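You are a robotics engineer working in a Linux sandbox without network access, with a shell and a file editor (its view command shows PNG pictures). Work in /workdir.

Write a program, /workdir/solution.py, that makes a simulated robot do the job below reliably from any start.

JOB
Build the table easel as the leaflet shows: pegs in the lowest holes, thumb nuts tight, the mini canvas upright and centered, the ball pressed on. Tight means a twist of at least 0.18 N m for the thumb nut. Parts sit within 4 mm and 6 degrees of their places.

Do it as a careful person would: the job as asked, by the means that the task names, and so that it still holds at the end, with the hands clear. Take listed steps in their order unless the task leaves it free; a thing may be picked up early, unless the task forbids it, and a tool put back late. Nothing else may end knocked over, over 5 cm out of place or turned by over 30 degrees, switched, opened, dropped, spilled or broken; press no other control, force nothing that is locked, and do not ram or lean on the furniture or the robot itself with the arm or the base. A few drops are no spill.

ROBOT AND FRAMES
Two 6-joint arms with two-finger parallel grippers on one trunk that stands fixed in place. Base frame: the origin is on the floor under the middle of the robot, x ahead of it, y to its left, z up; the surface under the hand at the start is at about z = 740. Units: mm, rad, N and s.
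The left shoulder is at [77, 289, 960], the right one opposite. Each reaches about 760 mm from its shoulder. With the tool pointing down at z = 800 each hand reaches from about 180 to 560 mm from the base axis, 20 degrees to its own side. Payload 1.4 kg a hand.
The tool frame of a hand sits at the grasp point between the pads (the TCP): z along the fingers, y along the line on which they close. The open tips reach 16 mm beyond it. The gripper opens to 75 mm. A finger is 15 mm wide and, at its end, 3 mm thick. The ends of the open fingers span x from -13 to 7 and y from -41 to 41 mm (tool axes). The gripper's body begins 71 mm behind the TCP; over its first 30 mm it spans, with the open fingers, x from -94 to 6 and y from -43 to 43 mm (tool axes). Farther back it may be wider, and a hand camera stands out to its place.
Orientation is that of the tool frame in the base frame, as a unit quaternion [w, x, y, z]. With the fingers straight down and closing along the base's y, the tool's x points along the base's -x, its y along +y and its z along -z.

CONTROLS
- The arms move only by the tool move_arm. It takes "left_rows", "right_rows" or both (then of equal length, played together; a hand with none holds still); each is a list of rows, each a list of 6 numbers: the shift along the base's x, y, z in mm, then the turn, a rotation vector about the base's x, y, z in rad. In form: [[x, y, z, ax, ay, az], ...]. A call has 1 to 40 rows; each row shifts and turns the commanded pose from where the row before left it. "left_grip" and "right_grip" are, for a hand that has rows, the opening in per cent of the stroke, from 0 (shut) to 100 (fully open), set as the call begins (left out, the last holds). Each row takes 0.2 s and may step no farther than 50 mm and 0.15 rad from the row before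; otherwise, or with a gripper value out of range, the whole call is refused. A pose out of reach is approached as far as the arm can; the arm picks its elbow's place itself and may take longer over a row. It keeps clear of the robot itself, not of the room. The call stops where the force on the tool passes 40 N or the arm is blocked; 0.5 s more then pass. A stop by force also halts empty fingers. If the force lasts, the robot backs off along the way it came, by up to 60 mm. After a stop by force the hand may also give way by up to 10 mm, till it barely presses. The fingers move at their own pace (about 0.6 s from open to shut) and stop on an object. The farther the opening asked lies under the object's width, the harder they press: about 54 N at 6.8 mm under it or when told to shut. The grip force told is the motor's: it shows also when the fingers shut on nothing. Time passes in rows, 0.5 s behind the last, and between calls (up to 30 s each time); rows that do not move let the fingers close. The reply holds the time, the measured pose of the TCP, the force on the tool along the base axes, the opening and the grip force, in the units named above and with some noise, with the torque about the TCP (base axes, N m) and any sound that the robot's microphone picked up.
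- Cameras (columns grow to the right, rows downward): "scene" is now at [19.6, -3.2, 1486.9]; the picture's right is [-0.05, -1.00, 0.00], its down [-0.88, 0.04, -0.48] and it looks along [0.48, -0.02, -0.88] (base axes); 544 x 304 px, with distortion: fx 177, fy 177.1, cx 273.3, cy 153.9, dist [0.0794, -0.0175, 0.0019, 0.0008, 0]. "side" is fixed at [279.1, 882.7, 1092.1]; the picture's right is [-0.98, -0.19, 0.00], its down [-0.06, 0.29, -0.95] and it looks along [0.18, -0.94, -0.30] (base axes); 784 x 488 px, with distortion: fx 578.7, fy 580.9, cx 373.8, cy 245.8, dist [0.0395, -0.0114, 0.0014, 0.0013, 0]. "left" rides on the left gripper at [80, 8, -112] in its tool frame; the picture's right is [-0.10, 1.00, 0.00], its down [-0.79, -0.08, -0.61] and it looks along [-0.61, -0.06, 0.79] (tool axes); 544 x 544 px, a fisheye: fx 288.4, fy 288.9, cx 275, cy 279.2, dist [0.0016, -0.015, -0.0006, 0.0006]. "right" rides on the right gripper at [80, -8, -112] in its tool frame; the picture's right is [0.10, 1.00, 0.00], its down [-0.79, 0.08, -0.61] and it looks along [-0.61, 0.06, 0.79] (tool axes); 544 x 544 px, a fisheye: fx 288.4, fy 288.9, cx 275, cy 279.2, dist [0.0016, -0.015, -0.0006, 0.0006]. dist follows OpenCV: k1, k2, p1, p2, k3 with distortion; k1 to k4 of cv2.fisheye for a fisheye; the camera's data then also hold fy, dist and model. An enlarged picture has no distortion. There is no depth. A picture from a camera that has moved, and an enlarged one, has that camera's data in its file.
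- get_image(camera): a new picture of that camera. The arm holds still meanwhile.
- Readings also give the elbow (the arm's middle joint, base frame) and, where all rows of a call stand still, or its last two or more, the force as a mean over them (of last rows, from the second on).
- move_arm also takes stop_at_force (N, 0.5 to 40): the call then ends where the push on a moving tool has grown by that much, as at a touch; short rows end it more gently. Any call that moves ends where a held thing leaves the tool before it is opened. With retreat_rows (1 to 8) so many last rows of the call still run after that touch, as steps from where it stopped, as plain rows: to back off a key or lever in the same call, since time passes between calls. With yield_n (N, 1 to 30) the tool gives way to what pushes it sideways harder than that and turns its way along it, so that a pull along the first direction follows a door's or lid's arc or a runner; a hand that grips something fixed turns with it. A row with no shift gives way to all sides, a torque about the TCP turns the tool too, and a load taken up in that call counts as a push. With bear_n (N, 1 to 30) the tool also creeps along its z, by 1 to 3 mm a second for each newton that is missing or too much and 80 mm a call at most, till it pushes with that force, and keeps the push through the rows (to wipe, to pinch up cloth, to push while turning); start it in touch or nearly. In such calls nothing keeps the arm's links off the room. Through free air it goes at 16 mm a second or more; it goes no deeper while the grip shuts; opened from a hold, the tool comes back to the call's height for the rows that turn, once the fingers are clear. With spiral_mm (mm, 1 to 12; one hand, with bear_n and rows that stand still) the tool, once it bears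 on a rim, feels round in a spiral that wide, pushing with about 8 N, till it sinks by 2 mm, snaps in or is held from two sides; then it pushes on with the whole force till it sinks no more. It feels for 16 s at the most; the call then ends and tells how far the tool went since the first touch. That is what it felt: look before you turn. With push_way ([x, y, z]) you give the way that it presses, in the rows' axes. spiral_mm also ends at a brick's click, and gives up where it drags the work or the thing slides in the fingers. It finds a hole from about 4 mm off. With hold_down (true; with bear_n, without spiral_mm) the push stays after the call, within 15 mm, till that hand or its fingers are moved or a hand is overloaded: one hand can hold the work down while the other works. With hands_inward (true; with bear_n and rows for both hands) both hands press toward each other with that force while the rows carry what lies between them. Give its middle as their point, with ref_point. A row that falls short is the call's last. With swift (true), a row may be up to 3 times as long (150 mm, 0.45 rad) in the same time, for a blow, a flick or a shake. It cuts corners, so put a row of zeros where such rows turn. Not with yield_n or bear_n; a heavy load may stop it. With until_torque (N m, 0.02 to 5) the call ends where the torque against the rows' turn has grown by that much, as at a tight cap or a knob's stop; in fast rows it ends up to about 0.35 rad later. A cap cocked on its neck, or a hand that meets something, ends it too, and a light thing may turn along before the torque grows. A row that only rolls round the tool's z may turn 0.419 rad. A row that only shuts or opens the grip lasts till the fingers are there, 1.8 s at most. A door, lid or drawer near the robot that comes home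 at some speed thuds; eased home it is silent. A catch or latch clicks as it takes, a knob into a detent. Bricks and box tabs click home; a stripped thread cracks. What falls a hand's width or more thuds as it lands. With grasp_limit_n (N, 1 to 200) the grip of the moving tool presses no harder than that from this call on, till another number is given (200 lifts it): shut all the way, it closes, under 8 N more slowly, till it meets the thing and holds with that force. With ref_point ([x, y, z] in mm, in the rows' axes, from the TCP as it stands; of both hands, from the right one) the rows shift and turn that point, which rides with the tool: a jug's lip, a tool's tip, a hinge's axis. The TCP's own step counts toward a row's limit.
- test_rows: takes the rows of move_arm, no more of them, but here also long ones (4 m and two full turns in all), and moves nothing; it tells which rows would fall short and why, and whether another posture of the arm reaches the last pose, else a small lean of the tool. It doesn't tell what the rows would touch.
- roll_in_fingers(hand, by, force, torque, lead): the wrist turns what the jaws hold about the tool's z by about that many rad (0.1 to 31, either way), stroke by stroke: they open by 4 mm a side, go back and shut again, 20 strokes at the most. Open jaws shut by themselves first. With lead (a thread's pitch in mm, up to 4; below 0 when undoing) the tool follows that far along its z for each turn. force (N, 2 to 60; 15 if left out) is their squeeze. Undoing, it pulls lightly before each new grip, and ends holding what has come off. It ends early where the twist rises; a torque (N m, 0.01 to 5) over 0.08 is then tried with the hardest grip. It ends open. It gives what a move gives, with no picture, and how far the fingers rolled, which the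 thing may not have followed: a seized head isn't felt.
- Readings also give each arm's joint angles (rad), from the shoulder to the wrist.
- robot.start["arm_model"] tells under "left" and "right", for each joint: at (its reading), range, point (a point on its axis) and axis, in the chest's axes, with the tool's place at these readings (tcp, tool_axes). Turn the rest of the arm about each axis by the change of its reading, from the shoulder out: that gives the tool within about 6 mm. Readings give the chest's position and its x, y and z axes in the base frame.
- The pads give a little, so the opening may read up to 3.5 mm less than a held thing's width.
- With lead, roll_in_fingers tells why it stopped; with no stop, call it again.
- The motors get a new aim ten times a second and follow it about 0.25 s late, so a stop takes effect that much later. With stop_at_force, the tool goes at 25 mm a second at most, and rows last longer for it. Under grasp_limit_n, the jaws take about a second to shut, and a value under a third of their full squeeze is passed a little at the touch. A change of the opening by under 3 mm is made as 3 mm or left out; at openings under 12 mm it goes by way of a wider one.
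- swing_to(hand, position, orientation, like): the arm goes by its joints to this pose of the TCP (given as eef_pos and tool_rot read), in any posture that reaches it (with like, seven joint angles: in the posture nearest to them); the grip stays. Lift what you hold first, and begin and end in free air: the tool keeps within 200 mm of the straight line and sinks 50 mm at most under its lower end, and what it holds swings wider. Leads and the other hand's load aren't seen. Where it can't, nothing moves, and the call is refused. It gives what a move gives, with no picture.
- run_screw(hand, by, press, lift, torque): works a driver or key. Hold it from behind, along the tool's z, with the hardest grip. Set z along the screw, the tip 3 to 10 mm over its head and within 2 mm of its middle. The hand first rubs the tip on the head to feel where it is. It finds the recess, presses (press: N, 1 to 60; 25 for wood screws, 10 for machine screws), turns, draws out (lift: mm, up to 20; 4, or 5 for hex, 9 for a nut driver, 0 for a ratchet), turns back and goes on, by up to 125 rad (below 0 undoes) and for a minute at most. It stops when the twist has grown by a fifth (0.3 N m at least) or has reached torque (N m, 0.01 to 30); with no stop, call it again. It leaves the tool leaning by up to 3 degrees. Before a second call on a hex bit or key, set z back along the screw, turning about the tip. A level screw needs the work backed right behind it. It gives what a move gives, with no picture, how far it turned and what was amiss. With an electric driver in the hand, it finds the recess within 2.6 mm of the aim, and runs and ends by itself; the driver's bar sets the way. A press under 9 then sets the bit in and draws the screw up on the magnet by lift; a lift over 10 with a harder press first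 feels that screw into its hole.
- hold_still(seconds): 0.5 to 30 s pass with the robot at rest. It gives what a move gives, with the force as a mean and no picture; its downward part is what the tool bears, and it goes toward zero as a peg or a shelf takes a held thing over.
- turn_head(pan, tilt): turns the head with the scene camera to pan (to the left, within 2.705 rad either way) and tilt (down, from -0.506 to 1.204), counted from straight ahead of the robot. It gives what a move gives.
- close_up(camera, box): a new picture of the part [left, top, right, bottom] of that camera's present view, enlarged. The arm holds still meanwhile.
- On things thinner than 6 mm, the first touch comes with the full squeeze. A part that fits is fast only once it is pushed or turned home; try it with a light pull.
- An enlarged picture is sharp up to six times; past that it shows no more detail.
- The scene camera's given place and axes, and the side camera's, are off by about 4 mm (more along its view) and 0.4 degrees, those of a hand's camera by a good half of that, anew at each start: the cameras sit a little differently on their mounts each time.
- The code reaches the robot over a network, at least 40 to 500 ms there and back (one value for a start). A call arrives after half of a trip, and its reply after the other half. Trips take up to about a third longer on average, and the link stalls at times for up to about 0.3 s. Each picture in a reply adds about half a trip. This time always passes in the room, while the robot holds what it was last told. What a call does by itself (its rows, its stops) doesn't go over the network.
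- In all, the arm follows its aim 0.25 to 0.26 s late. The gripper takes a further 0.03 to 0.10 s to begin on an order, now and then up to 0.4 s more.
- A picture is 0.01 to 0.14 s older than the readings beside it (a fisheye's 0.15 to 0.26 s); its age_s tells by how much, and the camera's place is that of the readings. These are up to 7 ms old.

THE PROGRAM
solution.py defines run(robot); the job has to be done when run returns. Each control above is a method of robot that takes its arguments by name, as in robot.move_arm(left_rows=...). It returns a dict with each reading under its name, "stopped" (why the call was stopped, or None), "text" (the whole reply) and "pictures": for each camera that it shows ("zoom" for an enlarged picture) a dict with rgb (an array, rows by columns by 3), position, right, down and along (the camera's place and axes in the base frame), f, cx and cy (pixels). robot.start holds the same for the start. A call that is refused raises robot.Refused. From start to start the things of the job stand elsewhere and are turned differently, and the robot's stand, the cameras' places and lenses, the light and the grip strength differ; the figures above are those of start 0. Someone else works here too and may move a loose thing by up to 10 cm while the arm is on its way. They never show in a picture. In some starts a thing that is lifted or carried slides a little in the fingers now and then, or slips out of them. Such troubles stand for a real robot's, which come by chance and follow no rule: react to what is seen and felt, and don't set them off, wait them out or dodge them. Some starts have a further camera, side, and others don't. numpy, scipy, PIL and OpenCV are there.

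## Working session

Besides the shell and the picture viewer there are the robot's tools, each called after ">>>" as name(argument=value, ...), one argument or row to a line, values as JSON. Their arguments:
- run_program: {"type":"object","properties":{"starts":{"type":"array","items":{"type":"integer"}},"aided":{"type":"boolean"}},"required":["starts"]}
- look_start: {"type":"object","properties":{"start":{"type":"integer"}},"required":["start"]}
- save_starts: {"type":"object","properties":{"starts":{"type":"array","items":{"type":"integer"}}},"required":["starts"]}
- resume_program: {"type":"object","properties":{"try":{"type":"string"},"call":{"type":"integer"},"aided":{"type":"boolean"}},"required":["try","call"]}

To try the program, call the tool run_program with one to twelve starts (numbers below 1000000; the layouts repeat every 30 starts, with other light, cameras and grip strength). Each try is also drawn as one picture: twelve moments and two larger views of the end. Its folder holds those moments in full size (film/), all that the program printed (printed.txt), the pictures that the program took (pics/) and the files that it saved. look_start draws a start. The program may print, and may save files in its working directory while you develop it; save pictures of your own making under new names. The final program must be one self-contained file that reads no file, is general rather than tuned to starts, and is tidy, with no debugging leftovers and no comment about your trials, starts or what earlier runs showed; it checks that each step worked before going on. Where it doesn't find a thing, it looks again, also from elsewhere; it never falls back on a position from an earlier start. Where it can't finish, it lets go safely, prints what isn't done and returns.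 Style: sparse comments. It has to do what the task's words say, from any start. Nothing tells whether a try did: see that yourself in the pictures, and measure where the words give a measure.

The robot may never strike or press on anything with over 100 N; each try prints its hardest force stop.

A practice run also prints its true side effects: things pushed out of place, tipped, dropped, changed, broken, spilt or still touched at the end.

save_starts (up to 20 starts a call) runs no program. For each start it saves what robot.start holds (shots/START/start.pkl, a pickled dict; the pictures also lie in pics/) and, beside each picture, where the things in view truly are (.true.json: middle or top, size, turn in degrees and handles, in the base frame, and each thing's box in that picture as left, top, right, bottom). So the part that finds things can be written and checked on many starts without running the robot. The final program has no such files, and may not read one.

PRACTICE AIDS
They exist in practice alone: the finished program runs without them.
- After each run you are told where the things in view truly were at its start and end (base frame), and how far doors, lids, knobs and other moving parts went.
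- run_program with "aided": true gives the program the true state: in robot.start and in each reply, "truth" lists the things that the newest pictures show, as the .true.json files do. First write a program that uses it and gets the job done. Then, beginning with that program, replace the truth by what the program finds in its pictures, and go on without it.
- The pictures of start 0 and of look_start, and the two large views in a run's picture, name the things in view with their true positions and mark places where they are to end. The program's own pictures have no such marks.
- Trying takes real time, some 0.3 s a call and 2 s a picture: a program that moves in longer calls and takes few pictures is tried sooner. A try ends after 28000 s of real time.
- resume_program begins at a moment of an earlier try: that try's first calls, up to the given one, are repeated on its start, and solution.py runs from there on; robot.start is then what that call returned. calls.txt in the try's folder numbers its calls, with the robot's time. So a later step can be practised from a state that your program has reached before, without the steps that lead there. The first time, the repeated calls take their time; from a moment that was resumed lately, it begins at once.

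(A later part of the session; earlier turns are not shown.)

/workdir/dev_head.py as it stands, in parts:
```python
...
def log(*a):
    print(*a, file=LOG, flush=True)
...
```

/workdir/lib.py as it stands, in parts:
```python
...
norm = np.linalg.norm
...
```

```bash
cd /workdir && sed -n 690,826p runs/062_start114/log.txt | grep -v -e '^   watch' -e '^eye' -e '^confirm' | cut -c1-200; for s in 140 145 146 148; do grep ^CLOCK runs/062_start$s/log.txt | cut -d' ' -f2,3,6-; done
```

```text
 sight [ 0.43  0.36 -0.79  0.15 -0.08  0.28] at 230 [-1.  -0.9  3.4]
   rivals [-1.09  3.    6.    9.   12.  ] [1.25 0.86 0.81 0.8  0.8 ]
     shown 93
 seated [ 0.03 -0.04 -1.11 -0.27  0.08  0.39]
SAVED 9 call 729
CLOCK 8 mast 1466 107 [0,0,0] [-1,1,0] [-1,-2,-1] [0,-1,0] [-1,0,-1] [-1,1,1] [0,0,1] [-1,2,1] [0,2,0]
DIRECT canvas left 6.84 [[-0.5, 0.0, 0.87, -39.93], [0.0, 1.0, 0.0, 0.0], [-0.87, 0.0, -0.5, 137.0]]
look canvas 0.84 [0.92] [ 4.32 -1.76  0.    0.    0.   -0.18] [ 0.03  0.15 -0.25 -0.11 -0.05  0.11]
look canvas 0.86 [1.05] [-3.49  0.23  0.    0.    0.   -0.07] [-0.15 -0.39  1.31  0.11 -0.08 -0.2 ]
at grip [ 0.2  -0.32  2.43 -0.32 -0.14  0.01] None [-5.33 -2.4   0.33]
UNRACK 1.0 [-1.42 -1.08  6.57  6.66 -8.75 -0.  ] [-57.29 -43.62   0.  ]
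shut 17.4 18 [-3.87 -1.74  0.79]
hold canvas 0.73 [-0.97 -0.02  0.54  2.31 -0.7   0.12] 17.0
line up [0.95]
   # 742 move_arm stopped in row 5 (left hand): the held thing left the tool; the commanded pose is now the measured one
TROUBLE the left arm was stopped: stopped in row 5 (left hand): the held thing left the tool; the commanded pose is now the measured one 
SAVED t742 call 742
stand -0.008354371086238349
   merit canvas 0
found canvas None
   merit canvas 0
found canvas None
   merit canvas 0
found canvas None
   merit canvas 0
found canvas None
   merit canvas 0
found canvas None
   merit canvas 0
found canvas None
   merit canvas 0
found canvas None
   merit canvas 0
found canvas None
   merit canvas 0
found canvas None
   merit canvas 0
found canvas None
   merit canvas 0
found canvas None
   merit canvas 0
found canvas None
   try canvas 1 0.65 [654.55 -25.16] 159 0.48
   try canvas 1 0.65 [ 600.8 -165.2] -21 0.49
   try canvas 1 0.58 [630.77 -12.47] 171 0.54
   try canvas 1 0.58 [ 607.31 -160.62] -9 0.56
   try canvas 2 0.66 [ 600.78 -164.92] 159 0.32
   try canvas 2 0.66 [654.53 -24.88] -21 0.37
   try canvas 2 0.58 [ 607.29 -160.35] 171 0.32
   try canvas 2 0.58 [630.76 -12.19] -9 0.41
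   merit canvas 0
found canvas None
   try canvas 1 0.65 [654.55 -25.16] 159 0.48
   try canvas 1 0.65 [ 600.8 -165.2] -21 0.49
   try canvas 1 0.58 [630.77 -12.47] 171 0.54
   try canvas 1 0.58 [ 607.31 -160.62] -9 0.56
   try canvas 2 0.66 [ 600.78 -164.92] 159 0.32
   try canvas 2 0.66 [654.53 -24.88] -21 0.37
   try canvas 2 0.58 [ 607.29 -160.35] 171 0.32
   try canvas 2 0.58 [630.76 -12.19] -9 0.41
   merit canvas 0
found canvas None
   merit canvas 0
found canvas None
   merit canvas 0
found canvas None
   merit canvas 0
found canvas None
   merit canvas 0
found canvas None
   rivals [-2.53  0.    3.    6.    9.   12.  ] [0.09 0.05 0.05 0.04 0.25 0.23]
     shown 94
   rivals [ 2.56  0.    6.    9.   12.  ] [0.09 0.05 0.05 0.24 0.23]
     shown 95
   rivals [-1.22  3.    6.    9.   12.  ] [0.08 0.05 0.04 0.25 0.23]
     shown 96
   rivals [-2.21  0.    3.    6.    9.   12.  ] [0.19 0.15 0.16 0.16 0.33 0.34]
     shown 97
   rivals [-2.86  0.    3.    6.    9.   12.  ] [0.22 0.17 0.18 0.2  0.34 0.33]
     shown 98
   rivals [ 1.29  6.    9.   12.  ] [0.13 0.1  0.3  0.28]
     shown 99
stand -0.008230355584836452
   merit canvas 0
found canvas None
   merit canvas 0
found canvas None
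   merit canvas 0
found canvas None
   merit canvas 0
found canvas None
   merit canvas 0
found canvas None
   merit canvas 0
found canvas None
   try canvas 1 0.41 [360.6  336.03] 57 0.54
   try canvas 1 0.41 [234.8  417.72] -123 0.54
   try canvas 2 0.41 [234.88 417.58] 57 0.33
   try canvas 2 0.41 [360.68 335.88] -123 0.32
   merit canvas 0.7466167586156404
found canvas None
   try canvas 1 0.41 [360.6  336.03] 57 0.54
   try canvas 1 0.41 [234.8  417.72] -123 0.54
   try canvas 2 0.41 [234.88 417.58] 57 0.33
   try canvas 2 0.41 [360.68 335.88] -123 0.32
   merit canvas 0.7466167586156404
found canvas [296.55 377.62 749.02]
TROUBLE the canvas lies so that it can't be taken 
SAVED t800 call 800
stand -0.0085657009906044
TROUBLE the canvas lies so that it can't be taken 
SAVED t808 call 808
stand -0.00827054878950742
-4 ready
-3 bearings
-2 parts
-1 down
0 upright [0,2,0]
1 upright [0,2,0] [1,2,0]
2 peg [0,2,0] [1,2,0] [0,-1,0]
3 peg [0,2,0] [1,1,0] [0,0,0] [0,-2,0]
4 ledge [1,1,0] [0,0,0] [0,-1,0] [0,-2,0] [0,0,-1]
5 rail [0,1,0] [1,2,0] [0,-1,0] [0,-1,0] [0,1,-1] [-1,2,1]
6 nut [0,0,0] [-1,2,0] [-1,-2,-1] [-1,-2,0] [-1,1,-1] [-1,2,1] [-1,1,1]
7 nut [0,-1,0] [-1,1,0] [-1,-3,-1] [-1,-2,-1] [0,0,-1] [0,1,1] [0,-1,1] [-1,1,1]
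8 mast [0,-1,0] [-1,1,0] [-1,-3,-1] [-1,-2,-1] [0,0,-1] [-1,1,1] [0,0,1] [-1,1,1] [0,2,0]
9 canvas [0,0,0] [-1,1,0] [-1,-3,-1] [-1,-2,-1] [0,0,-1] [-1,1,1] [0,0,1] [-1,1,1] [0,2,0] [0,3,-1]
10 clamp [0,-1,0] [-1,1,0] [-1,-3,-1] [-1,-2,-1] [0,0,-1] [-1,1,1] [0,0,1] [-1,1,1] [0,2,0] [0,3,-1] [0,2,-1]
11 ball [0,0,0] [0,1,0] [-1,-3,-1] [-1,-2,-1] [0,0,-1] [-1,2,1] [0,0,0] [-1,2,0] [0,2,0] [0,3,-1] [-1,4,-1] [-2,5,-2]
12 back [0,-1,0] [-1,1,0] [-1,-3,-1] [-1,-2,-1] [0,0,-1] [-1,1,1] [0,0,1] [-1,1,1] [0,2,0] [0,3,-1] [-1,3,-1] [0,3,-1]
13 canvas [0,-1,0] [-1,1,0] [-1,-3,-1] [-1,-2,-1] [0,0,-1] [-1,1,1] [0,0,1] [-1,1,1] [0,2,0] [0,3,-1] [-1,3,-1] [0,3,-1]
14 clamp [0,-1,0] [-1,1,0] [-1,-3,-1] [-1,-2,-1] [0,0,-1] [-1,1,1] [0,0,1] [-1,1,1] [0,2,0] [0,3,-1] [-1,3,-1] [0,3,-1]
15 ball [0,-1,0] [-1,1,0] [-1,-3,-1] [-1,-2,-1] [0,0,-1] [-1,1,1] [0,0,1] [-1,1,1] [0,2,0] [0,3,-1] [-1,3,-1] [0,3,-1]
-4 ready
-3 bearings
-2 parts
-1 down
0 upright [0,3,0]
1 upright [0,1,0] [0,3,0]
2 peg [0,1,0] [0,3,0] [0,-1,0]
3 peg [0,2,0] [0,1,0] [0,0,0] [0,-1,0]
4 ledge [0,1,0] [0,0,0] [0,-1,0] [-1,-2,-1] [0,-1,-1]
5 rail [0,2,0] [0,1,0] [0,0,0] [0,0,0] [0,1,-1] [-1,2,1]
6 nut [0,0,0] [0,1,0] [0,-2,-1] [0,-1,0] [0,0,-1] [0,2,1] [0,1,0]
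7 nut [0,-1,0] [0,1,0] [0,-2,-1] [0,-1,0] [0,0,-1] [0,2,1] [0,0,1] [0,1,1]
8 mast [0,-1,0] [0,1,0] [0,-2,-1] [0,-1,0] [0,0,-1] [0,1,1] [0,0,1] [0,0,1] [0,2,0]
9 canvas [0,-1,0] [0,1,0] [0,-2,-1] [0,-1,0] [1,0,-1] [0,2,1] [0,0,1] [0,1,1] [0,2,0] [-1,3,-1]
10 clamp [0,-1,0] [0,1,0] [0,-3,-1] [0,-1,0] [1,0,-1] [0,2,1] [0,0,1] [0,1,1] [0,2,0] [-1,3,-1] [-1,3,-1]
11 ball [0,-1,0] [0,1,0] [0,-3,-1] [0,-1,0] [1,0,-1] [0,2,1] [0,0,1] [0,1,1] [0,2,0] [-1,3,-1] [0,3,-1] [1,3,-2]
12 back [0,-1,0] [0,1,0] [0,-3,-1] [0,-1,0] [1,0,-1] [0,2,1] [0,0,1] [0,1,1] [0,2,0] [-1,3,-1] [0,3,-1] [1,3,-2]
13 canvas [0,-1,0] [0,1,0] [0,-3,-1] [0,-1,0] [1,0,-1] [0,2,1] [0,0,1] [0,1,1] [0,2,0] [-1,3,-1] [0,3,-1] [0,4,-2]
14 clamp [0,-1,0] [0,1,0] [0,-3,-1] [0,-1,0] [1,0,-1] [0,2,1] [0,0,1] [0,1,1] [0,2,0] [-1,3,-1] [0,3,-1] [0,4,-2]
15 ball [0,-1,0] [0,1,0] [0,-3,-1] [0,-1,0] [1,0,-1] [0,2,1] [0,0,1] [0,1,1] [0,2,0] [-1,3,-1] [0,3,-1] [0,4,-2]
-4 ready
-3 bearings
-2 parts
-1 down
0 upright [0,1,0]
1 upright [0,1,0] [-1,3,0]
2 peg [1,2,0] [1,2,0] [0,1,0]
3 peg [0,3,0] [0,2,0] [0,0,0] [0,0,0]
4 ledge [0,0,0] [0,1,0] [0,-1,0] [-1,0,0] [0,0,-1]
5 rail [0,0,0] [0,1,0] [0,-1,0] [-1,0,0] [-1,1,-1] [0,1,1]
6 nut [0,1,0] [0,2,0] [0,-1,0] [-1,0,0] [-1,1,-1] [-1,3,1] [0,2,0]
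7 nut [0,0,0] [0,1,0] [0,-1,0] [-1,-1,0] [-1,0,-1] [0,1,1] [0,0,1] [0,1,1]
8 mast [0,0,0] [0,1,0] [0,-2,0] [-1,-1,0] [0,0,-1] [0,1,1] [0,1,1] [0,1,1] [0,3,0]
9 canvas [0,0,0] [0,1,0] [0,-2,0] [-1,-1,0] [-1,0,-1] [0,1,1] [0,1,1] [0,1,1] [0,2,0] [0,3,-1]
10 clamp [0,0,0] [0,1,0] [0,-2,0] [-1,-1,0] [-1,0,-1] [-1,2,1] [0,1,0] [0,2,0] [0,3,0] [0,4,-1] [0,4,-1]
11 ball [0,0,0] [0,1,0] [0,-2,0] [0,-2,-1] [-1,0,-1] [-1,2,1] [0,1,1] [0,2,1] [0,2,0] [0,4,-1] [0,4,-1] [0,5,-2]
12 back [0,0,0] [0,1,0] [0,-2,0] [0,-2,-1] [-1,0,-1] [-1,2,1] [0,1,1] [0,2,1] [0,2,0] [0,4,-1] [0,4,-1] [0,5,-2]
13 canvas [0,0,0] [0,1,0] [0,-2,0] [0,-2,-1] [-1,0,-1] [0,1,1] [0,1,1] [0,1,1] [1,2,0] [0,4,-1] [0,4,-1] [1,4,-2]
14 clamp [0,0,0] [0,1,0] [0,-2,0] [0,-2,-1] [-1,0,-1] [0,1,1] [0,1,1] [0,1,1] [1,2,0] [0,4,-1] [0,4,-1] [1,4,-2]
15 ball [0,0,0] [0,1,0] [0,-2,0] [0,-2,-1] [-1,0,-1] [0,1,1] [0,1,1] [0,1,1] [1,2,0] [0,4,-1] [0,4,-1] [1,4,-2]
-4 ready
-3 bearings
-2 parts
-1 down
0 upright [-1,2,0]
1 upright [1,1,0] [0,3,0]
2 peg [1,1,0] [0,3,0] [1,-1,0]
3 peg [0,1,0] [0,2,0] [1,-1,0] [0,0,0]
4 ledge [0,-1,0] [0,0,0] [0,-2,0] [0,-1,0] [1,-1,-1]
5 rail [0,-1,0] [0,1,0] [0,-2,0] [0,-1,0] [0,0,-1] [1,0,1]
6 nut [0,1,0] [0,0,0] [0,-1,0] [0,-1,0] [0,0,-1] [1,2,1] [0,1,1]
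7 nut [0,0,0] [0,0,0] [1,-2,0] [0,-2,0] [0,-1,-1] [0,1,1] [0,0,1] [0,1,1]
8 mast [0,0,0] [0,0,0] [0,-1,0] [-1,-1,0] [-1,0,-1] [0,1,1] [0,0,1] [0,1,1] [0,2,0]
9 canvas [0,0,0] [0,0,0] [0,-1,0] [0,-2,0] [-1,0,-1] [0,1,1] [0,0,1] [0,1,1] [-1,1,0] [-1,3,-1]
10 clamp [0,0,0] [0,0,0] [0,-1,0] [0,-2,0] [0,-1,-1] [0,1,1] [0,0,1] [0,1,1] [-1,1,0] [-1,3,-1] [-1,3,-1]
11 ball [0,0,0] [0,0,0] [0,-1,0] [0,-2,0] [0,-1,-1] [0,1,1] [0,0,0] [0,1,0] [-1,1,0] [-2,3,-1] [-1,3,-1] [-1,3,-2]
12 back [0,1,0] [0,1,0] [1,0,0] [1,-1,0] [0,0,-1] [1,2,1] [0,1,1] [1,1,1] [0,2,0] [-1,3,-1] [0,4,-1] [0,4,-1]
13 canvas [0,1,0] [0,1,0] [1,0,0] [1,-1,0] [0,0,-1] [1,2,1] [0,1,1] [1,1,1] [0,2,0] [-1,3,-1] [0,4,-1] [0,4,-1]
14 clamp [0,1,0] [0,1,0] [1,0,0] [1,-1,0] [0,0,-1] [1,2,1] [0,1,1] [1,1,1] [0,2,0] [-1,3,-1] [0,4,-1] [0,4,-1]
15 ball [0,1,0] [0,1,0] [1,0,0] [1,-1,0] [0,0,-1] [1,2,1] [0,1,1] [1,1,1] [0,2,0] [-1,3,-1] [0,4,-1] [0,4,-1]
```

```bash
cd /workdir && ls runs/062_start146/film runs/062_start146 | head -60; ls shots/0; python - <<'E'
import json
for f in ['shots/0/pics/000_scene.true.json']:
    import glob
    for g in glob.glob('shots/0/**/*.true.json', recursive=True)[:1]:
        print(g); print(open(g).read()[:1500])
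E
```

```text
runs/062_start146:
calls.txt
film
film.png
log.txt
pics
printed.txt
solution.py
state_-2.pkl
state_-3.pkl
state_0.pkl
state_0h104.pkl
state_1.pkl
state_10.pkl
state_10h624.pkl
state_10h683.pkl
state_11.pkl
state_11h723.pkl
state_12.pkl
state_13.pkl
state_14.pkl
state_15.pkl
state_16.pkl
state_1h146.pkl
state_2.pkl
state_2h180.pkl
state_3.pkl
state_3h215.pkl
state_4.pkl
state_4h255.pkl
state_5.pkl
state_5h299.pkl
state_6.pkl
state_6h370.pkl
state_7.pkl
state_7h451.pkl
state_8.pkl
state_8h524.pkl
state_9.pkl
state_9h582.pkl
state_p.pkl
state_t644.pkl
w001.jpg
w002.jpg
w003.jpg
w004.jpg
w005.jpg
w006.jpg
w007.jpg
w008.jpg
w009.jpg
w010.jpg
w011.jpg
w012.jpg
w013.jpg
w014.jpg
w015.jpg
w016.jpg
w017.jpg
w018.jpg
pics
start.pkl
shots/0/pics/000_side.true.json
{"time_s": 0.0, "things": [{"name": "easel base", "centre": [558.0, 5.0, 764.0], "size": [210.0, 175.0, 48.0], "yaw": 171.0, "tilt": 0, "foot_top_z": [740.0, 788.0], "box": [250, 252, 384, 311]}, {"name": "easel upright", "centre": [430.0, 271.0, 748.0], "size": [16.0, 16.0, 176.0], "yaw": 2.0, "tilt": 90, "foot_top_z": [740.0, 756.0], "box": [322, 330, 361, 410]}, {"name": "ledge peg", "centre": [523.0, -274.0, 747.0], "size": [14.0, 14.0, 38.0], "yaw": -21.0, "tilt": 90, "foot_top_z": [740.0, 754.0], "box": [357, 231, 370, 239]}, {"name": "easel upright", "centre": [465.0, 286.0, 748.0], "size": [16.0, 16.0, 176.0], "yaw": 0.0, "tilt": 90, "foot_top_z": [740.0, 756.0], "box": [283, 333, 335, 414]}, {"name": "ledge peg", "centre": [379.0, -59.0, 747.0], "size": [14.0, 14.0, 38.0], "yaw": 47.0, "tilt": 90, "foot_top_z": [740.0, 754.0], "box": [409, 268, 426, 279]}, {"name": "canvas ledge", "centre": [422.0, -468.0, 750.0], "size": [220.0, 56.0, 20.0], "yaw": 13.0, "tilt": 0, "foot_top_z": [740.0, 760.0], "box":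 [375, 207, 468, 223]}, {"name": "cross rail", "centre": [606.0, -391.0, 748.0], "size": [170.0, 29.0, 16.0], "yaw": -120.0, "tilt": 0, "foot_top_z": [740.0, 756.0], "box": [307, 209, 367, 232]}, {"name": "easel mast", "centre": [350.0, 283.0, 746.0], "size": [22.0, 12.0, 256.0], "yaw": 9.0, "tilt": 90, "foot_top_z": [740.0, 752.0], "box": [399, 327, 426, 448]}, {"name": "mini canvas", "centre": [553.0, 322.0, 821.0], "size": [200.0, 150.0, 18.0], "yaw": -78.0, "tilt": 
```

View /workdir/runs/062_start114/film.png

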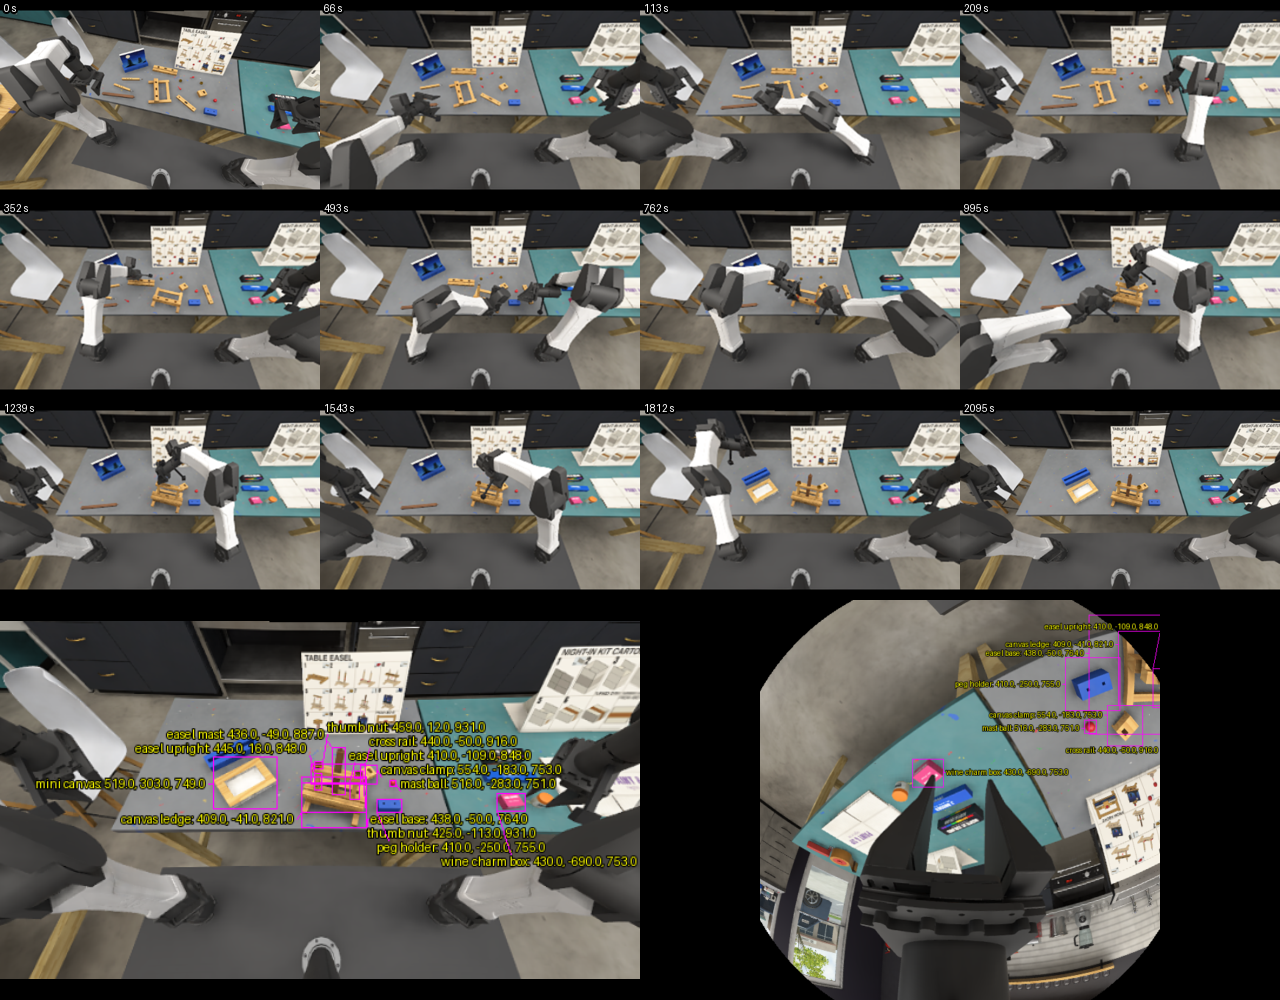

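```bash
cd /workdir && python - <<'E'
import glob,re,collections
n=0; ev=[]; canv=0
for d in sorted(glob.glob('runs/0[4-6]*')):
    try: L=open(d+'/log.txt').read().split('\n')
    except: continue
    if not any(l.startswith('CLOCK -4') or l.startswith('CLOCK 0') for l in L): continue
    n+=1; kind=None; picks=0
    canv+=any(l.startswith('UNRACK') for l in L)
    for i,l in enumerate(L):
        if l.startswith('look '): kind=l.split()[1]
        if l.startswith('shut '): picks+=1
        if l.startswith('   #') and 'left the tool' in l or 'has slipped' in l and l.startswith('TROUBLE'):
            ev.append((d[5:],kind,picks,l[:90]))
print(n,canv)
for e in ev: print(*e)
E
ls runs | cut -c1-3 | uniq -c | tail -30 | tr '\n' ' '
```

```text
48 39
052_start61 ledge 8    # 285 move_arm heard: thud stopped in row 27 (right hand): the held thing left the tool
052_start73 ledge 8    # 270 move_arm stopped in row 5 (left hand): the held thing left the tool; the commande
052_start73 ledge 8 TROUBLE the ledge has slipped from the fingers 
052_start76 peg 7    # 230 move_arm stopped in row 5 (right hand): the held thing left the tool; the command
052_start76 peg 7 TROUBLE the peg has slipped from the fingers 
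052_start76 rail 11    # 367 move_arm stopped in row 5 (right hand): the held thing left the tool; the command
052_start76 rail 11 TROUBLE the rail has slipped from the fingers 
061_start113 nut 12    # 477 move_arm stopped in row 5 (left hand): the held thing left the tool; the commande
061_start113 nut 12 TROUBLE the nut has slipped from the fingers 
061_start113 clamp 16    # 683 move_arm stopped in row 5 (left hand): the held thing left the tool; the commande
061_start91 rail 9    # 316 move_arm heard: thud, thud stopped in row 40 (right hand): the held thing left th
062_start114 canvas 15    # 742 move_arm stopped in row 5 (left hand): the held thing left the tool; the commande
062_start147 mast 16    # 667 move_arm heard: thud stopped in row 30 (left hand): the held thing left the tool;
      2 029       6 030       4 031       8 032       8 033       1 034       1 035      12 036       1 037       1 038      12 039       1 040       1 041       1 042       1 043       1 044       1 045       1 046      12 047       8 048      12 052       1 053       1 054       1 055       1 056      10 057       4 059       4 060      10 061      10 062 
```

```bash
cd /workdir && cat src/j_bench.py src/j_survey.py
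```

```text
# ---------------------------------------------------------------- the workbench as the robot knows it

class Trouble(Exception):
    pass


def lying_play(T, across, angle):
    """Play of a thing that can only slide and spin on the table."""
    return np.kron(np.eye(2), T[:3, :3].T)[:, [0, 1, 5]] * (across, across, angle * DEG)


def new_thing(kind, T, across=3.0, angle=2.0):
    thing = Node(T, shape=SHAPES[kind]).put(T, play=lying_play(T, across, angle))
    thing.kind, thing.doubted, thing.fallen, thing.taken_from = kind, False, False, T
    return thing


def middle(thing):
    return apply(thing.world(), thing.shape.centre)


class Bench:
    def __init__(self, robot):
        self.robot, self.things, self.fixtures, self.reserved, self.failed_grips = robot, [], [], [], []
        self.edge = self.ends = self.head = self.tiles = self.overview_views = self.holder_home = None
        self.arms = [Arm(robot, hand) for hand in SIDE]
        self.rng, self.dropped, self.aligned = np.random.default_rng(1), set(), False

    def of_kind(self, kind):
        return [t for t in self.things if t.kind == kind]

    def base(self):
        return self.of_kind("base")[0]

    def other(self, arm):
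        return self.arms[1 - self.arms.index(arm)]

    def space(self, arm, gap=None):
        load = None if arm.held is None else (arm.held.kind, arm.held.local())
        return Space(arm, self.other(arm), self.things + self.fixtures, arm.gap if gap is None else gap, load)

    def go(self, arm, q, gap=None, margins=(25, 12, 5)):
        space = self.space(arm, None if gap is None else max(gap, arm.gap))
        for margin in margins:
            corners = space.route(q, margin)
            if corners:
                arm.follow(corners, gap)
                if arm.stopped:
                    raise Trouble(f"the {arm.hand} arm was stopped: {arm.stopped}")
                return
        raise Trouble(f"no free way for the {arm.hand} arm")

    def park(self, arm):
        if np.abs(arm.q - PARKED - arm.offset).max() > 0.1:
            self.go(arm, PARKED + arm.offset)

    def hands(self):
        return [part for arm in self.arms for part in (arm.fingers, arm.body)]

    def fit(self, views, targets, reach, rounds=3):
        return Fit(views, targets, self.things + self.hands(), reach, rounds)

    def in_sight(self, view, things):
        seen = apply(inv(view.node.world()), [middle(t) for t in things])
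        return [t for t, p in zip(things, seen) if p[2] > 0.62 * norm(p) and norm(p) < 550]

    def aim_camera(self, arm):
        """Finds how the camera sits on its mount from where the fingers show."""
        view = arm.full_view
        for _ in range(3):
            fit = Fit([view], [arm.fingers], reach=11, rounds=4)
            if fit.quality(arm.fingers) > 0.7:
                fit.keep(arm.lens)
                break
            arm.lens.x[:] = 0
            arm.follow([PARKED + self.rng.uniform(-0.4, 0.4) * np.eye(6)[5]])
            view = arm.snap()
            arm.tool.loosen()
        arm.lens.loosen()

    def viewpoints(self, arm, point, count, near, far, rise=1.0):
        """Random joint angles from which the hand's camera sees the point."""
        rng = self.rng
        away = np.c_[rng.normal(size=(count, 2)), np.full(count, rise)]
        away /= norm(away, axis=1, keepdims=True)
        angles = np.c_[np.arctan2(-away[:, 1], -away[:, 0]), np.arccos(-away[:, 2]), rng.uniform(0, 7, count)]
        aside = np.c_[-rng.uniform(0.25, 0.6, count), rng.uniform(-0.4, 0.4, count)]
        C = np.tile(np.eye(4), (count, 1, 1))
        C[:, :3, :3] = (Rotation.from_euler("ZYZ", angles) * Rotation.from_euler("XY", aside)).as_matrix()
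        C[:, :3, 3] = point + away * rng.uniform(near, far, (count, 1))
        q, room = arm.joints(C @ inv(arm.lens.T))
        return q[room > 0.15]

    def calibrate(self, arm):
        """Learns the arm's errors by looking at the larger parts from the most telling postures."""
        marks = [t for t in self.things if t.kind in ("base", "ledge", "rail", "mast", "upright")]
        good = bad = 0
        for _ in range(20):
            handy = min(marks, key=lambda t: self.rng.uniform(0, 250) - SIDE[arm.hand] * middle(t)[1])
            mark = self.base() if good < 5 else handy
            q = self.viewpoints(arm, middle(mark), 500, 220, 380)[:60]
            q = q[self.space(arm).gaps(q) >= FAR] if len(q) else q
            if not len(q):
                continue
            J = arm.slopes(q) / (np.sqrt(np.diag(SCATTER)))[:, None]
            gain = np.linalg.slogdet(np.eye(6) + J @ arm.cov @ np.swapaxes(J, 1, 2))[1]
            self.go(arm, q[np.argmax(gain - 0.6 * np.abs(q - arm.q).max(1))], margins=(FAR - 1, 30))
            view = arm.snap()
            doubt = 4 * math.sqrt(np.trace(arm.tool.play[:3] @ arm.tool.play[:3].T)) + 3
            self.fit([view], [mark], min(45, 1.5 * doubt), 2)
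            seen = self.in_sight(view, self.things)
            fit = self.fit([view], seen, 7)
            log("calibrate", arm.hand, mark.kind, round(doubt, 1), [(t.kind, round(float(fit.quality(t)), 2)) for t in seen],
                arm.tool.play @ arm.tool.x / MM_DEG)
            if fit.quality(mark) > 0.6:
                for t in seen:
                    if t.x.size and fit.quality(t) > 0.6:
                        fit.keep(t)
                arm.learn(fit)
                good += 1
            else:
                bad += 1
            for t in seen:
                t.x[:] = 0
            if good == 8 or bad == 3:
                break
        if good < 3 + bad:
            raise Trouble(f"the {arm.hand} hand's camera doesn't find the parts where the head saw them")
        self.park(arm)


# ---------------------------------------------------------------- keeping track of where things are

CUBE = np.array([(x, y, z) for x in (-1, 1) for y in (-1, 1) for z in (-1, 1)], float)
STAND = SHAPES["holder"].hulls + [hull + (0, 0, 6) for hull in SHAPES["canvas"].hulls]


class Surveyor(Bench):
    def aim_head(self, pan):
        self.robot.turn_head(pan=pan, tilt=1.07)
        whole = View(self.robot.get_image(camera="scene")["pictures"]["scene"])
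        uv = whole.project([(x, y, TABLE) for x in (170, 900) for y in (-560, 740)])
        low, high = np.maximum(uv.min(0), 4), np.minimum(uv.max(0), (whole.w - 5, whole.h - 5))
        half = (high - low) / 2
        self.tiles = [[int(v) for v in np.r_[low + half * k - 4, low + half * k + half + 4]]
                      for k in ((0, 0), (0, 1), (1, 0), (1, 1))]
        self.head = Node(whole.T)

    def overview(self):
        for arm in self.arms:
            self.park(arm)
        self.overview_views = [View(self.robot.close_up(camera="scene", box=box)["pictures"]["zoom"])
                               for box in self.tiles]
        for view in self.overview_views:
            view.node = self.head
        return Plot(self.overview_views)

    def mask_room(self, plot, beyond=0):
        plot.unknown |= ((GROUND[..., 0] < self.edge - beyond) | (GROUND[..., 1] < self.ends[0])
                         | (GROUND[..., 1] > self.ends[1]))
        for body in self.fixtures + self.hands():
            plot.cover(body, 0)
        plot.unknown |= plot.outline(PLATFORM.shape.hulls[:1], np.eye(4))
        for arm in self.arms:
            balls = limb_balls(arm, *arm.links(arm.q[None])[:2])[0]
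            cubes = [c + 0.7 * r * CUBE for c, r in zip(balls, LIMB_RADII) if c[2] + r < plot.eye[2]]
            plot.unknown |= plot.outline(cubes, np.eye(4))

    def first_survey(self):
        for pan in (0, 0.2, -0.2):
            self.things, self.fixtures = [], []
            self.aim_head(pan)
            plot = self.overview()
            self.edge, *self.ends = plot.table_limits()
            self.mask_room(plot)
            self.find_stand(plot)
            self.fixtures = [body for body in [plot.leaflet()] if body]
            self.mask_room(plot)
            self.find_missing(plot)
            if self.of_kind("base") and self.of_kind("holder"):
                return
        raise Trouble("the base or the canvas holder can't be found")

    def find_stand(self, plot):
        """Finds the canvas standing in its holder."""
        found = plot.matches(STAND, shift(z=TABLE), plot.tinted[BLUE] | plot.tinted[BLACK] | plot.tinted[WHITE])
        log("stand", found and found[0][0])
        if not found or found[0][0] < 0.5:
            return False
        T = found[0][1]
        facing = np.sign((plot.eye - T[:3, 3]) @ T[:3, 1])
        face = plot.outline([np.array([(x, 9 * facing, z) for x in (-80, 80) for z in (45, 140)])], T)
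        painted = (plot.tinted[BLUE] | plot.tinted[BLACK])[face].mean() > 0.4
        T = T @ turn(EZ, math.pi * (painted == (facing > 0)))
        stand = [new_thing("holder", T, 5, 2), new_thing("canvas", T @ shift(z=6), 5, 2)]
        fit = Fit(plot.views, stand, [], 10)
        if self.things and fit.quality(stand[1]) < 0.6:
            return False
        self.things = [t for t in self.things if t.kind not in ("holder", "canvas")] + stand
        for thing in stand:
            thing.put(thing.local(), play=lying_play(T, 4, 1.5))
            plot.cover(thing, 4)
        return True

    def missing(self):
        return [kind for kind, n in KIT.items() for _ in range(n - len(self.of_kind(kind)))]

    def find_missing(self, plot):
        """The plain finds go first, so that a part isn't taken for another that is out of sight."""
        for least in (1.45, 0):
            for kind in self.missing():
                thing = plot.find(kind, self.things + self.hands(), least)
                log("found", kind, thing and middle(thing))
                if thing:
                    thing.fallen = kind in self.dropped
                    self.things.append(thing)
                    plot.cover(thing)

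    def align_head(self):
        """Brings the head into line with what the hands have seen, provided that the base has stayed put."""
        base, T, plot = self.base(), self.base().world(), self.overview()
        self.mask_room(plot)
        there, d = self.confirm(plot, [base]), gap_between(T, base.world())
        log("base stayed", there, d / MM_DEG)
        if not there or norm(d[:2]) + 100 * abs(d[5]) > 4:
            raise Trouble("the base has been moved")
        base.put(T)
        self.head.loosen([5, 5, 6, 0.6, 0.6, 0.6])
        for reach in (16, 5):
            fit = Fit(self.overview_views, self.things, [], reach, 2)
        log("head", self.head.play @ self.head.x / MM_DEG, [round(fit.quality(t), 2) for t in self.things])
        for node in fit.nodes:
            fit.keep(node)
        self.head.loosen()
        self.aligned = True

    def confirm(self, plot, group):
        """Checks that a thing, with what hangs on it, is where it was thought to be or hidden from view."""
        thing = group[0]
        if np.mean([plot.share(t, plot.unknown) for t in group]) > 0.6:
            return not thing.doubted
        for t in group[1:]:
            t.loosen()
        thing.put(thing.local(), play=lying_play(thing.local(), 4, 400 / thing.shape.radius))
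        for reach in (10, 4):
            fit = Fit(plot.views, group, self.things + self.hands(), reach, 2)
        tinted = plot.share(thing, plot.tinted[thing.shape.tint] | plot.tinted[BLACK] | plot.unknown)
        log("confirm", thing.kind, round(fit.quality(thing), 2), round(tinted, 2))
        mottled = len(group) > 1 or thing.kind == "canvas"
        good = fit.quality(thing) > (0.8 if thing.doubted else 0.62) and (tinted > 0.6 or mottled)
        thing.put(thing.local() if good else thing.T, play=lying_play(thing.T, 3, 1))
        return good

    def survey(self):
        """Looks over the table again and finds what has moved."""
        plot = self.overview()
        self.mask_room(plot)
        lying = [t for t in self.things if t.parent is None]
        if all(t in lying for t in self.of_kind("canvas")) and self.find_stand(plot):
            lying = [t for t in lying if t in self.things]
        for thing in sorted(lying, key=lambda t: -t.shape.radius):
            group = [thing] + [t for t in self.things if t.parent is thing]
            if not self.confirm(plot, group):
                if len(group) > 1 or thing.kind == "holder":
                    self.relocate(plot, group)
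                else:
                    self.things.remove(thing)
                    continue
            thing.doubted = False
            for t in group:
                plot.cover(t)
        self.find_missing(plot)
        self.search()

    def relocate(self, plot, group):
        hulls = [apply(inv(group[0].world()) @ t.world(), hull) for t in group for hull in t.shape.hulls]
        patch = np.any([plot.tinted[t.shape.tint] for t in group], 0) | plot.tinted[BLUE] * (len(group) > 10)
        found = plot.matches(hulls, shift(z=TABLE), patch)
        if found and found[0][0] > 0.5:
            group[0].put(found[0][1])
            self.confirm(plot, group)

    def search(self):
        """Looks with the hands into the places that the head can't see."""
        xs, ys = np.meshgrid(np.arange(self.edge - 30, 800, 22), np.arange(self.ends[0] + 10, self.ends[1], 22))
        ground = np.c_[xs.ravel(), ys.ravel(), np.full(xs.size, TABLE + 7)]
        bodies = self.things + self.fixtures + [PLATFORM]
        for body in self.fixtures + [PLATFORM]:
            ground = ground[body.shape.distance(apply(inv(body.world()), ground)) > 0]
        need = np.where(in_view(self.head.world(), ground, bodies + self.hands(), 0), 0.02, 1.0)
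        for _ in range(8):
            if not set(self.missing()) - {"block"}:
                return
            options = []
            for arm in self.arms:
                aims = ground[self.rng.choice(len(ground), 12, p=need / need.sum())]
                q = np.vstack([self.viewpoints(arm, aim, 120, 260, 420, 1.5)[:6] for aim in aims])
                for qi in q[self.space(arm).gaps(q) > 35] if len(q) else []:
                    C = arm.links(qi)[2] @ arm.lens.T
                    seen = in_view(C, ground, bodies + [Node(C @ inv(arm.lens.T), shape=arm.fingers.shape)], 0.7)
                    seen &= norm(ground - C[:3, 3], axis=1) < 480
                    options.append((need @ seen, arm, qi, seen))
            _, arm, q, seen = max(options, key=lambda o: o[0])
            self.go(arm, q)
            view = arm.snap()
            arm.tool.loosen()
            plot = Plot([view])
            self.mask_room(plot, 40)
            for thing in self.things:
                plot.cover(thing, 4)
            self.find_missing(plot)
            need[seen] *= 0.05
            self.park(arm)

    def new_side(self, thing, sides):
        """Takes a hand's camera to where it sees a thing from as far as may be from the sides so far, and adds that."""
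        centre, others, options = middle(thing), [t for t in self.things if t is not thing] + [PLATFORM], []
        for arm in self.arms:
            self.park(arm)
        for arm in self.arms:
            q = self.viewpoints(arm, centre, 1500, 150, 230, 1.2)[:200]
            for qi in q[self.space(arm).gaps(q) > 25] if len(q) else []:
                T = arm.links(qi)[2]
                screens = others + [Node(T, shape=arm.fingers.shape)]
                if in_view(T @ arm.lens.T, centre + 12 * OCTAHEDRON, screens, 0.7).all():
                    side = unit((T @ arm.lens.T)[:3, 3] - centre)
                    options.append((norm(side - sides, axis=1).min(), arm, qi, side))
        if not options:
            raise Trouble(f"no camera gets a view of the {thing.kind}")
        _, arm, q, side = max(options, key=lambda o: o[0])
        self.go(arm, q)
        sides.append(side)
        return arm

    def examine(self, thing):
        """Looks from several sides at a small part that has fallen, till it is plain how it has come to rest."""
        if thing.kind == "ball":
            return self.find_bore(thing)
        sides, evidence = [-EZ], 0
        rivals = [turn(EZ, a * DEG) @ T for T in resting(thing.kind) for a in range(0, 360, 30)]
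        while len(sides) < 6:
            arm, centre = self.new_side(thing, sides), middle(thing)
            view, tallies, poses = arm.snap(centre + (thing.shape.radius + 25) * OCTAHEDRON), [], []
            for T in rivals:
                arm.loosen()
                thing.put(moved(T, centre * (1, 1, 0)), play=lying_play(T, 5, 12))
                self.fit([view], [thing], 14, 2)
                fit = self.fit([view], [thing], 4, 2)
                tallies.append(fit.tally(thing) + fit.tally(thing, 26))
                poses.append(thing.world())
            found, expected = np.transpose(tallies)
            score = (2 * found - expected) / (found.max() + 8)
            evidence = evidence + score
            best = poses[evidence.argmax()]
            others = [e for e, T in zip(evidence, poses) if not alike(thing.kind, T, best)]
            log("examine", thing.kind, sides[-1], evidence.argmax(), score.reshape(-1, 12).max(1), evidence.max() - max(others))
            thing.put(best, play=lying_play(best, 3, 3))
            if score.max() < 0.3:
                thing.doubted = True
                raise Trouble(f"the {thing.kind} isn't where it was")
            if len(sides) > 2 and evidence.max() > max(others) + 0.15:
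                break
        thing.fallen = False

    def find_bore(self, ball):
        """Looks round a fallen ball for the dark spot of its hole; where none shows, the ball stands on it."""
        sides, darkest, R = [-EZ], 0.08, AS_IS
        turns = Rotation.random(6000, self.rng).as_matrix()
        ring = np.array([rot(EZ * a) @ EX for a in np.arange(12) * math.pi / 6])
        while len(sides) < 8 and darkest < 0.5:
            arm = self.new_side(ball, sides)
            view, C = arm.snap(middle(ball) + 38 * OCTAHEDRON), arm.lens.world()
            red, green, blue = cv2.GaussianBlur(view.smooth, (5, 5), 0).transpose(2, 0, 1)
            labels = ndimage.label(ndimage.binary_fill_holes((red > 1.6 * green + 6) & (green < 1.5 * blue + 10)))[0]
            areas = np.bincount(labels.ravel())[1:]
            if areas.max(initial=0) < 300:
                ball.doubted = True
                raise Trouble("the ball isn't where it was")
            patch = labels == 1 + areas.argmax()
            ray = unit(C[:3, :3] @ view.rays(np.argwhere(patch)[:, ::-1]).mean(0))
            centre, facing = C[:3, 3] + ray * (TABLE + 12.5 - C[2, 3]) / ray[2], turns[turns[:, :, 2] @ ray > 0.3]
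            circles = [apply(inv(C), centre + (r * ring - 10 * EZ) @ facing.transpose(0, 2, 1)) for r in (2.5, 5.8)]
            hole, face = (ndimage.map_coordinates(red * patch, view.pixels(c).T[::-1], order=1) + 5 for c in circles)
            contrast = np.log(np.sort(face, 0)[2] / hole.mean(0))
            log("examine ball", sides[-1], round(contrast.max(), 2), facing[contrast.argmax()][:, 2], centre)
            if contrast.max() > darkest:
                darkest, R = contrast.max(), pose(R=facing[contrast.argmax()])
            T = on_table("ball", R)
            T = moved(T, (centre - apply(T, 10 * EZ)) * (1, 1, 0))
            ball.put(T, play=lying_play(T, 3, 3))
        ball.fallen = False


def in_view(C, points, bodies, cone):
    own = apply(inv(C), points)
    depth = norm(own, axis=1)
    return (first_hit(bodies, C, own / depth[:, None])[0] > depth - 2) & (own[:, 2] > cone * depth)
```

```bash
cd /workdir && python - <<'E'
import glob,re,collections,numpy as np
rows=[]
for d in sorted(glob.glob('runs/0[56]*')):
    try: t=open(d+'/log.txt').read()
    except: continue
    if 'DONE' not in t: continue
    cl=[l for l in t.split('\n') if l.startswith('CLOCK')]
    by={}
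    for l in cl:
        v=[eval(x) for x in re.findall(r'\[[-\d,]+\]',l)]
        by[int(l.split()[1])]=np.array(v)
    if 3 not in by or 11 not in by: continue
    last=np.mean([by[k] for k in by if k>=11],0)
    for i in (0,1):
        rel=lambda a:a[2+i][1]-0.4*a[i][1]
        rows.append((d[5:],i,[round(rel(by[k]),1) for k in (3,4,5,6,7,8,9,10)],round(rel(last),1)))
A=np.array([r[2]+[r[3]] for r in rows])
print(len(A)); print(A.mean(0).round(2)); print(A.std(0).round(2)); print(np.sort(A[:,-1])[:15])
for r in rows:
    if r[3]<-2.5: print(r[0],r[1],np.array(r[2]),r[3])
for i in (0,1): print(i, A[i::2].mean(0).round(2))
E
grep -h "^ seated" -B3 -A1 runs/06[12]*/log.txt | grep -B1 -E "SAVED (3|4) call" | grep seated | awk '{print $0}' | tr -d '[]' | awk '{print $3}' | sort -n | tr '\n' ' '
```

```text
56
[-1.14 -1.32 -1.1  -1.41 -1.52 -1.59 -1.62 -1.65 -1.69]
[0.41 0.42 0.49 0.57 0.62 0.59 0.69 0.68 0.69]
[-4.  -3.  -2.7 -2.6 -2.6 -2.5 -2.4 -2.4 -2.4 -2.4 -2.4 -2.4 -2.4 -2.2
 -2.2]
061_start118 1 [-1.8 -2.4 -2.4 -1.8 -3.  -3.  -4.  -4. ] -4.0
061_start88 1 [-1.4 -1.6 -2.  -2.4 -3.  -3.  -3.  -3. ] -3.0
061_start92 1 [-0.8 -1.  -0.4 -0.4 -1.6 -1.6 -1.6 -1.6] -2.6
062_start140 0 [-0.8 -1.4 -1.4 -2.  -2.6 -2.6 -3.  -2.6] -2.7
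062_start145 0 [-0.8 -1.4 -0.8 -2.  -1.6 -1.6 -1.6 -2.6] -2.6
0 [-1.06 -1.26 -1.16 -1.33 -1.46 -1.62 -1.62 -1.67 -1.61]
1 [-1.21 -1.39 -1.04 -1.49 -1.59 -1.56 -1.63 -1.63 -1.77]
-1.82 -1.7 -1.68 -1.6 -1.52 -1.42 -1.39 -1.38 -1.37 -1.36 -1.32 -1.3 -1.26 -1.25 -1.12 -1.07 -1.05 -0.98 -0.97 -0.95 -0.87 -0.85 -0.84 -0.84 -0.75 -0.68 -0.67 -0.63 -0.59 -0.59 -0.55 -0.42 -0.31 -0.29 -0.23 -0.23 -0.16 
```

```bash
cd /workdir && python - <<'E'
import glob,re,numpy as np
out=[]
for d in sorted(glob.glob('runs/052*')+glob.glob('runs/06[12]*')):
    L=open(d+'/log.txt').read().split('\n')
    for i,l in enumerate(L):
        if re.match(r'SAVED (3|4) call',l):
            seg=L[max(0,i-30):i]
            s=[x for x in seg if x.startswith(' sight')]; t=[x for x in seg if x.startswith(' seated')]
            if s and t:
                f=lambda x:[float(v) for v in re.findall(r'-?\d+\.\d*',x.split(']')[0])]
                F=[float(v) for v in re.findall(r'-?\d+\.\d*',s[-1].split('[')[-1])]
                out.append((f(s[-1])[1],f(t[-1])[1],np.linalg.norm(F)))
A=np.array(out); print(len(A),A.mean(0),A.std(0)); print(A[np.argsort(A[:,1])].round(1).tolist())
E
```

```text
63 [-0.6168254  -1.06730159  3.82342798] [0.53026147 0.46506257 1.37908069]
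[[-0.8, -2.0, 3.3], [-1.0, -1.9, 4.2], [-1.4, -1.9, 1.0], [-0.8, -1.8, 6.5], [-0.3, -1.7, 2.0], [-0.7, -1.7, 4.4], [-0.9, -1.6, 4.9], [-0.3, -1.6, 2.8], [-1.3, -1.6, 4.0], [0.6, -1.5, 3.1], [-0.4, -1.5, 2.1], [-1.2, -1.4, 4.1], [-1.1, -1.4, 5.5], [-1.5, -1.4, 5.2], [-1.0, -1.4, 3.9], [-0.5, -1.4, 3.7], [-0.4, -1.4, 4.1], [-0.8, -1.4, 3.3], [-0.2, -1.3, 2.1], [-1.4, -1.3, 5.3], [-1.7, -1.3, 1.6], [-0.8, -1.3, 6.4], [-1.7, -1.3, 3.7], [-1.9, -1.3, 4.5], [-0.3, -1.3, 2.8], [-0.4, -1.3, 3.1], [-0.4, -1.3, 5.2], [0.0, -1.2, 3.7], [-1.3, -1.2, 4.2], [-0.7, -1.2, 2.3], [-1.2, -1.2, 3.9], [-0.3, -1.1, 4.8], [-1.1, -1.1, 3.3], [-0.2, -1.1, 4.4], [-0.0, -1.1, 7.5], [-0.6, -1.0, 3.8], [-1.2, -1.0, 3.0], [-1.3, -1.0, 7.3], [0.3, -1.0, 4.3], [-0.2, -1.0, 3.6], [-0.2, -1.0, 3.6], [-0.6, -0.9, 5.0], [-0.8, -0.8, 3.4], [-0.4, -0.8, 2.9], [-0.1, -0.8, 3.3], [-0.4, -0.8, 3.8], [-0.2, -0.7, 3.5], [-0.3, -0.7, 5.6], [-0.2, -0.7, 1.5], [-0.1, -0.6, 2.9], [0.2, -0.6, 1.7], [-0.5, -0.6, 3.7], [-1.0, -0.6, 3.6], [-0.2, -0.6, 1.2], [-0.8, -0.5, 5.3], [-0.1, -0.4, 2.5], [-0.6, -0.4, 2.8], [-0.6, -0.3, 2.9], [0.0, -0.3, 6.1], [-0.4, -0.2, 5.0], [-0.8, -0.2, 3.6], [0.4, -0.2, 5.1], [-0.8, -0.0, 3.3]]
```

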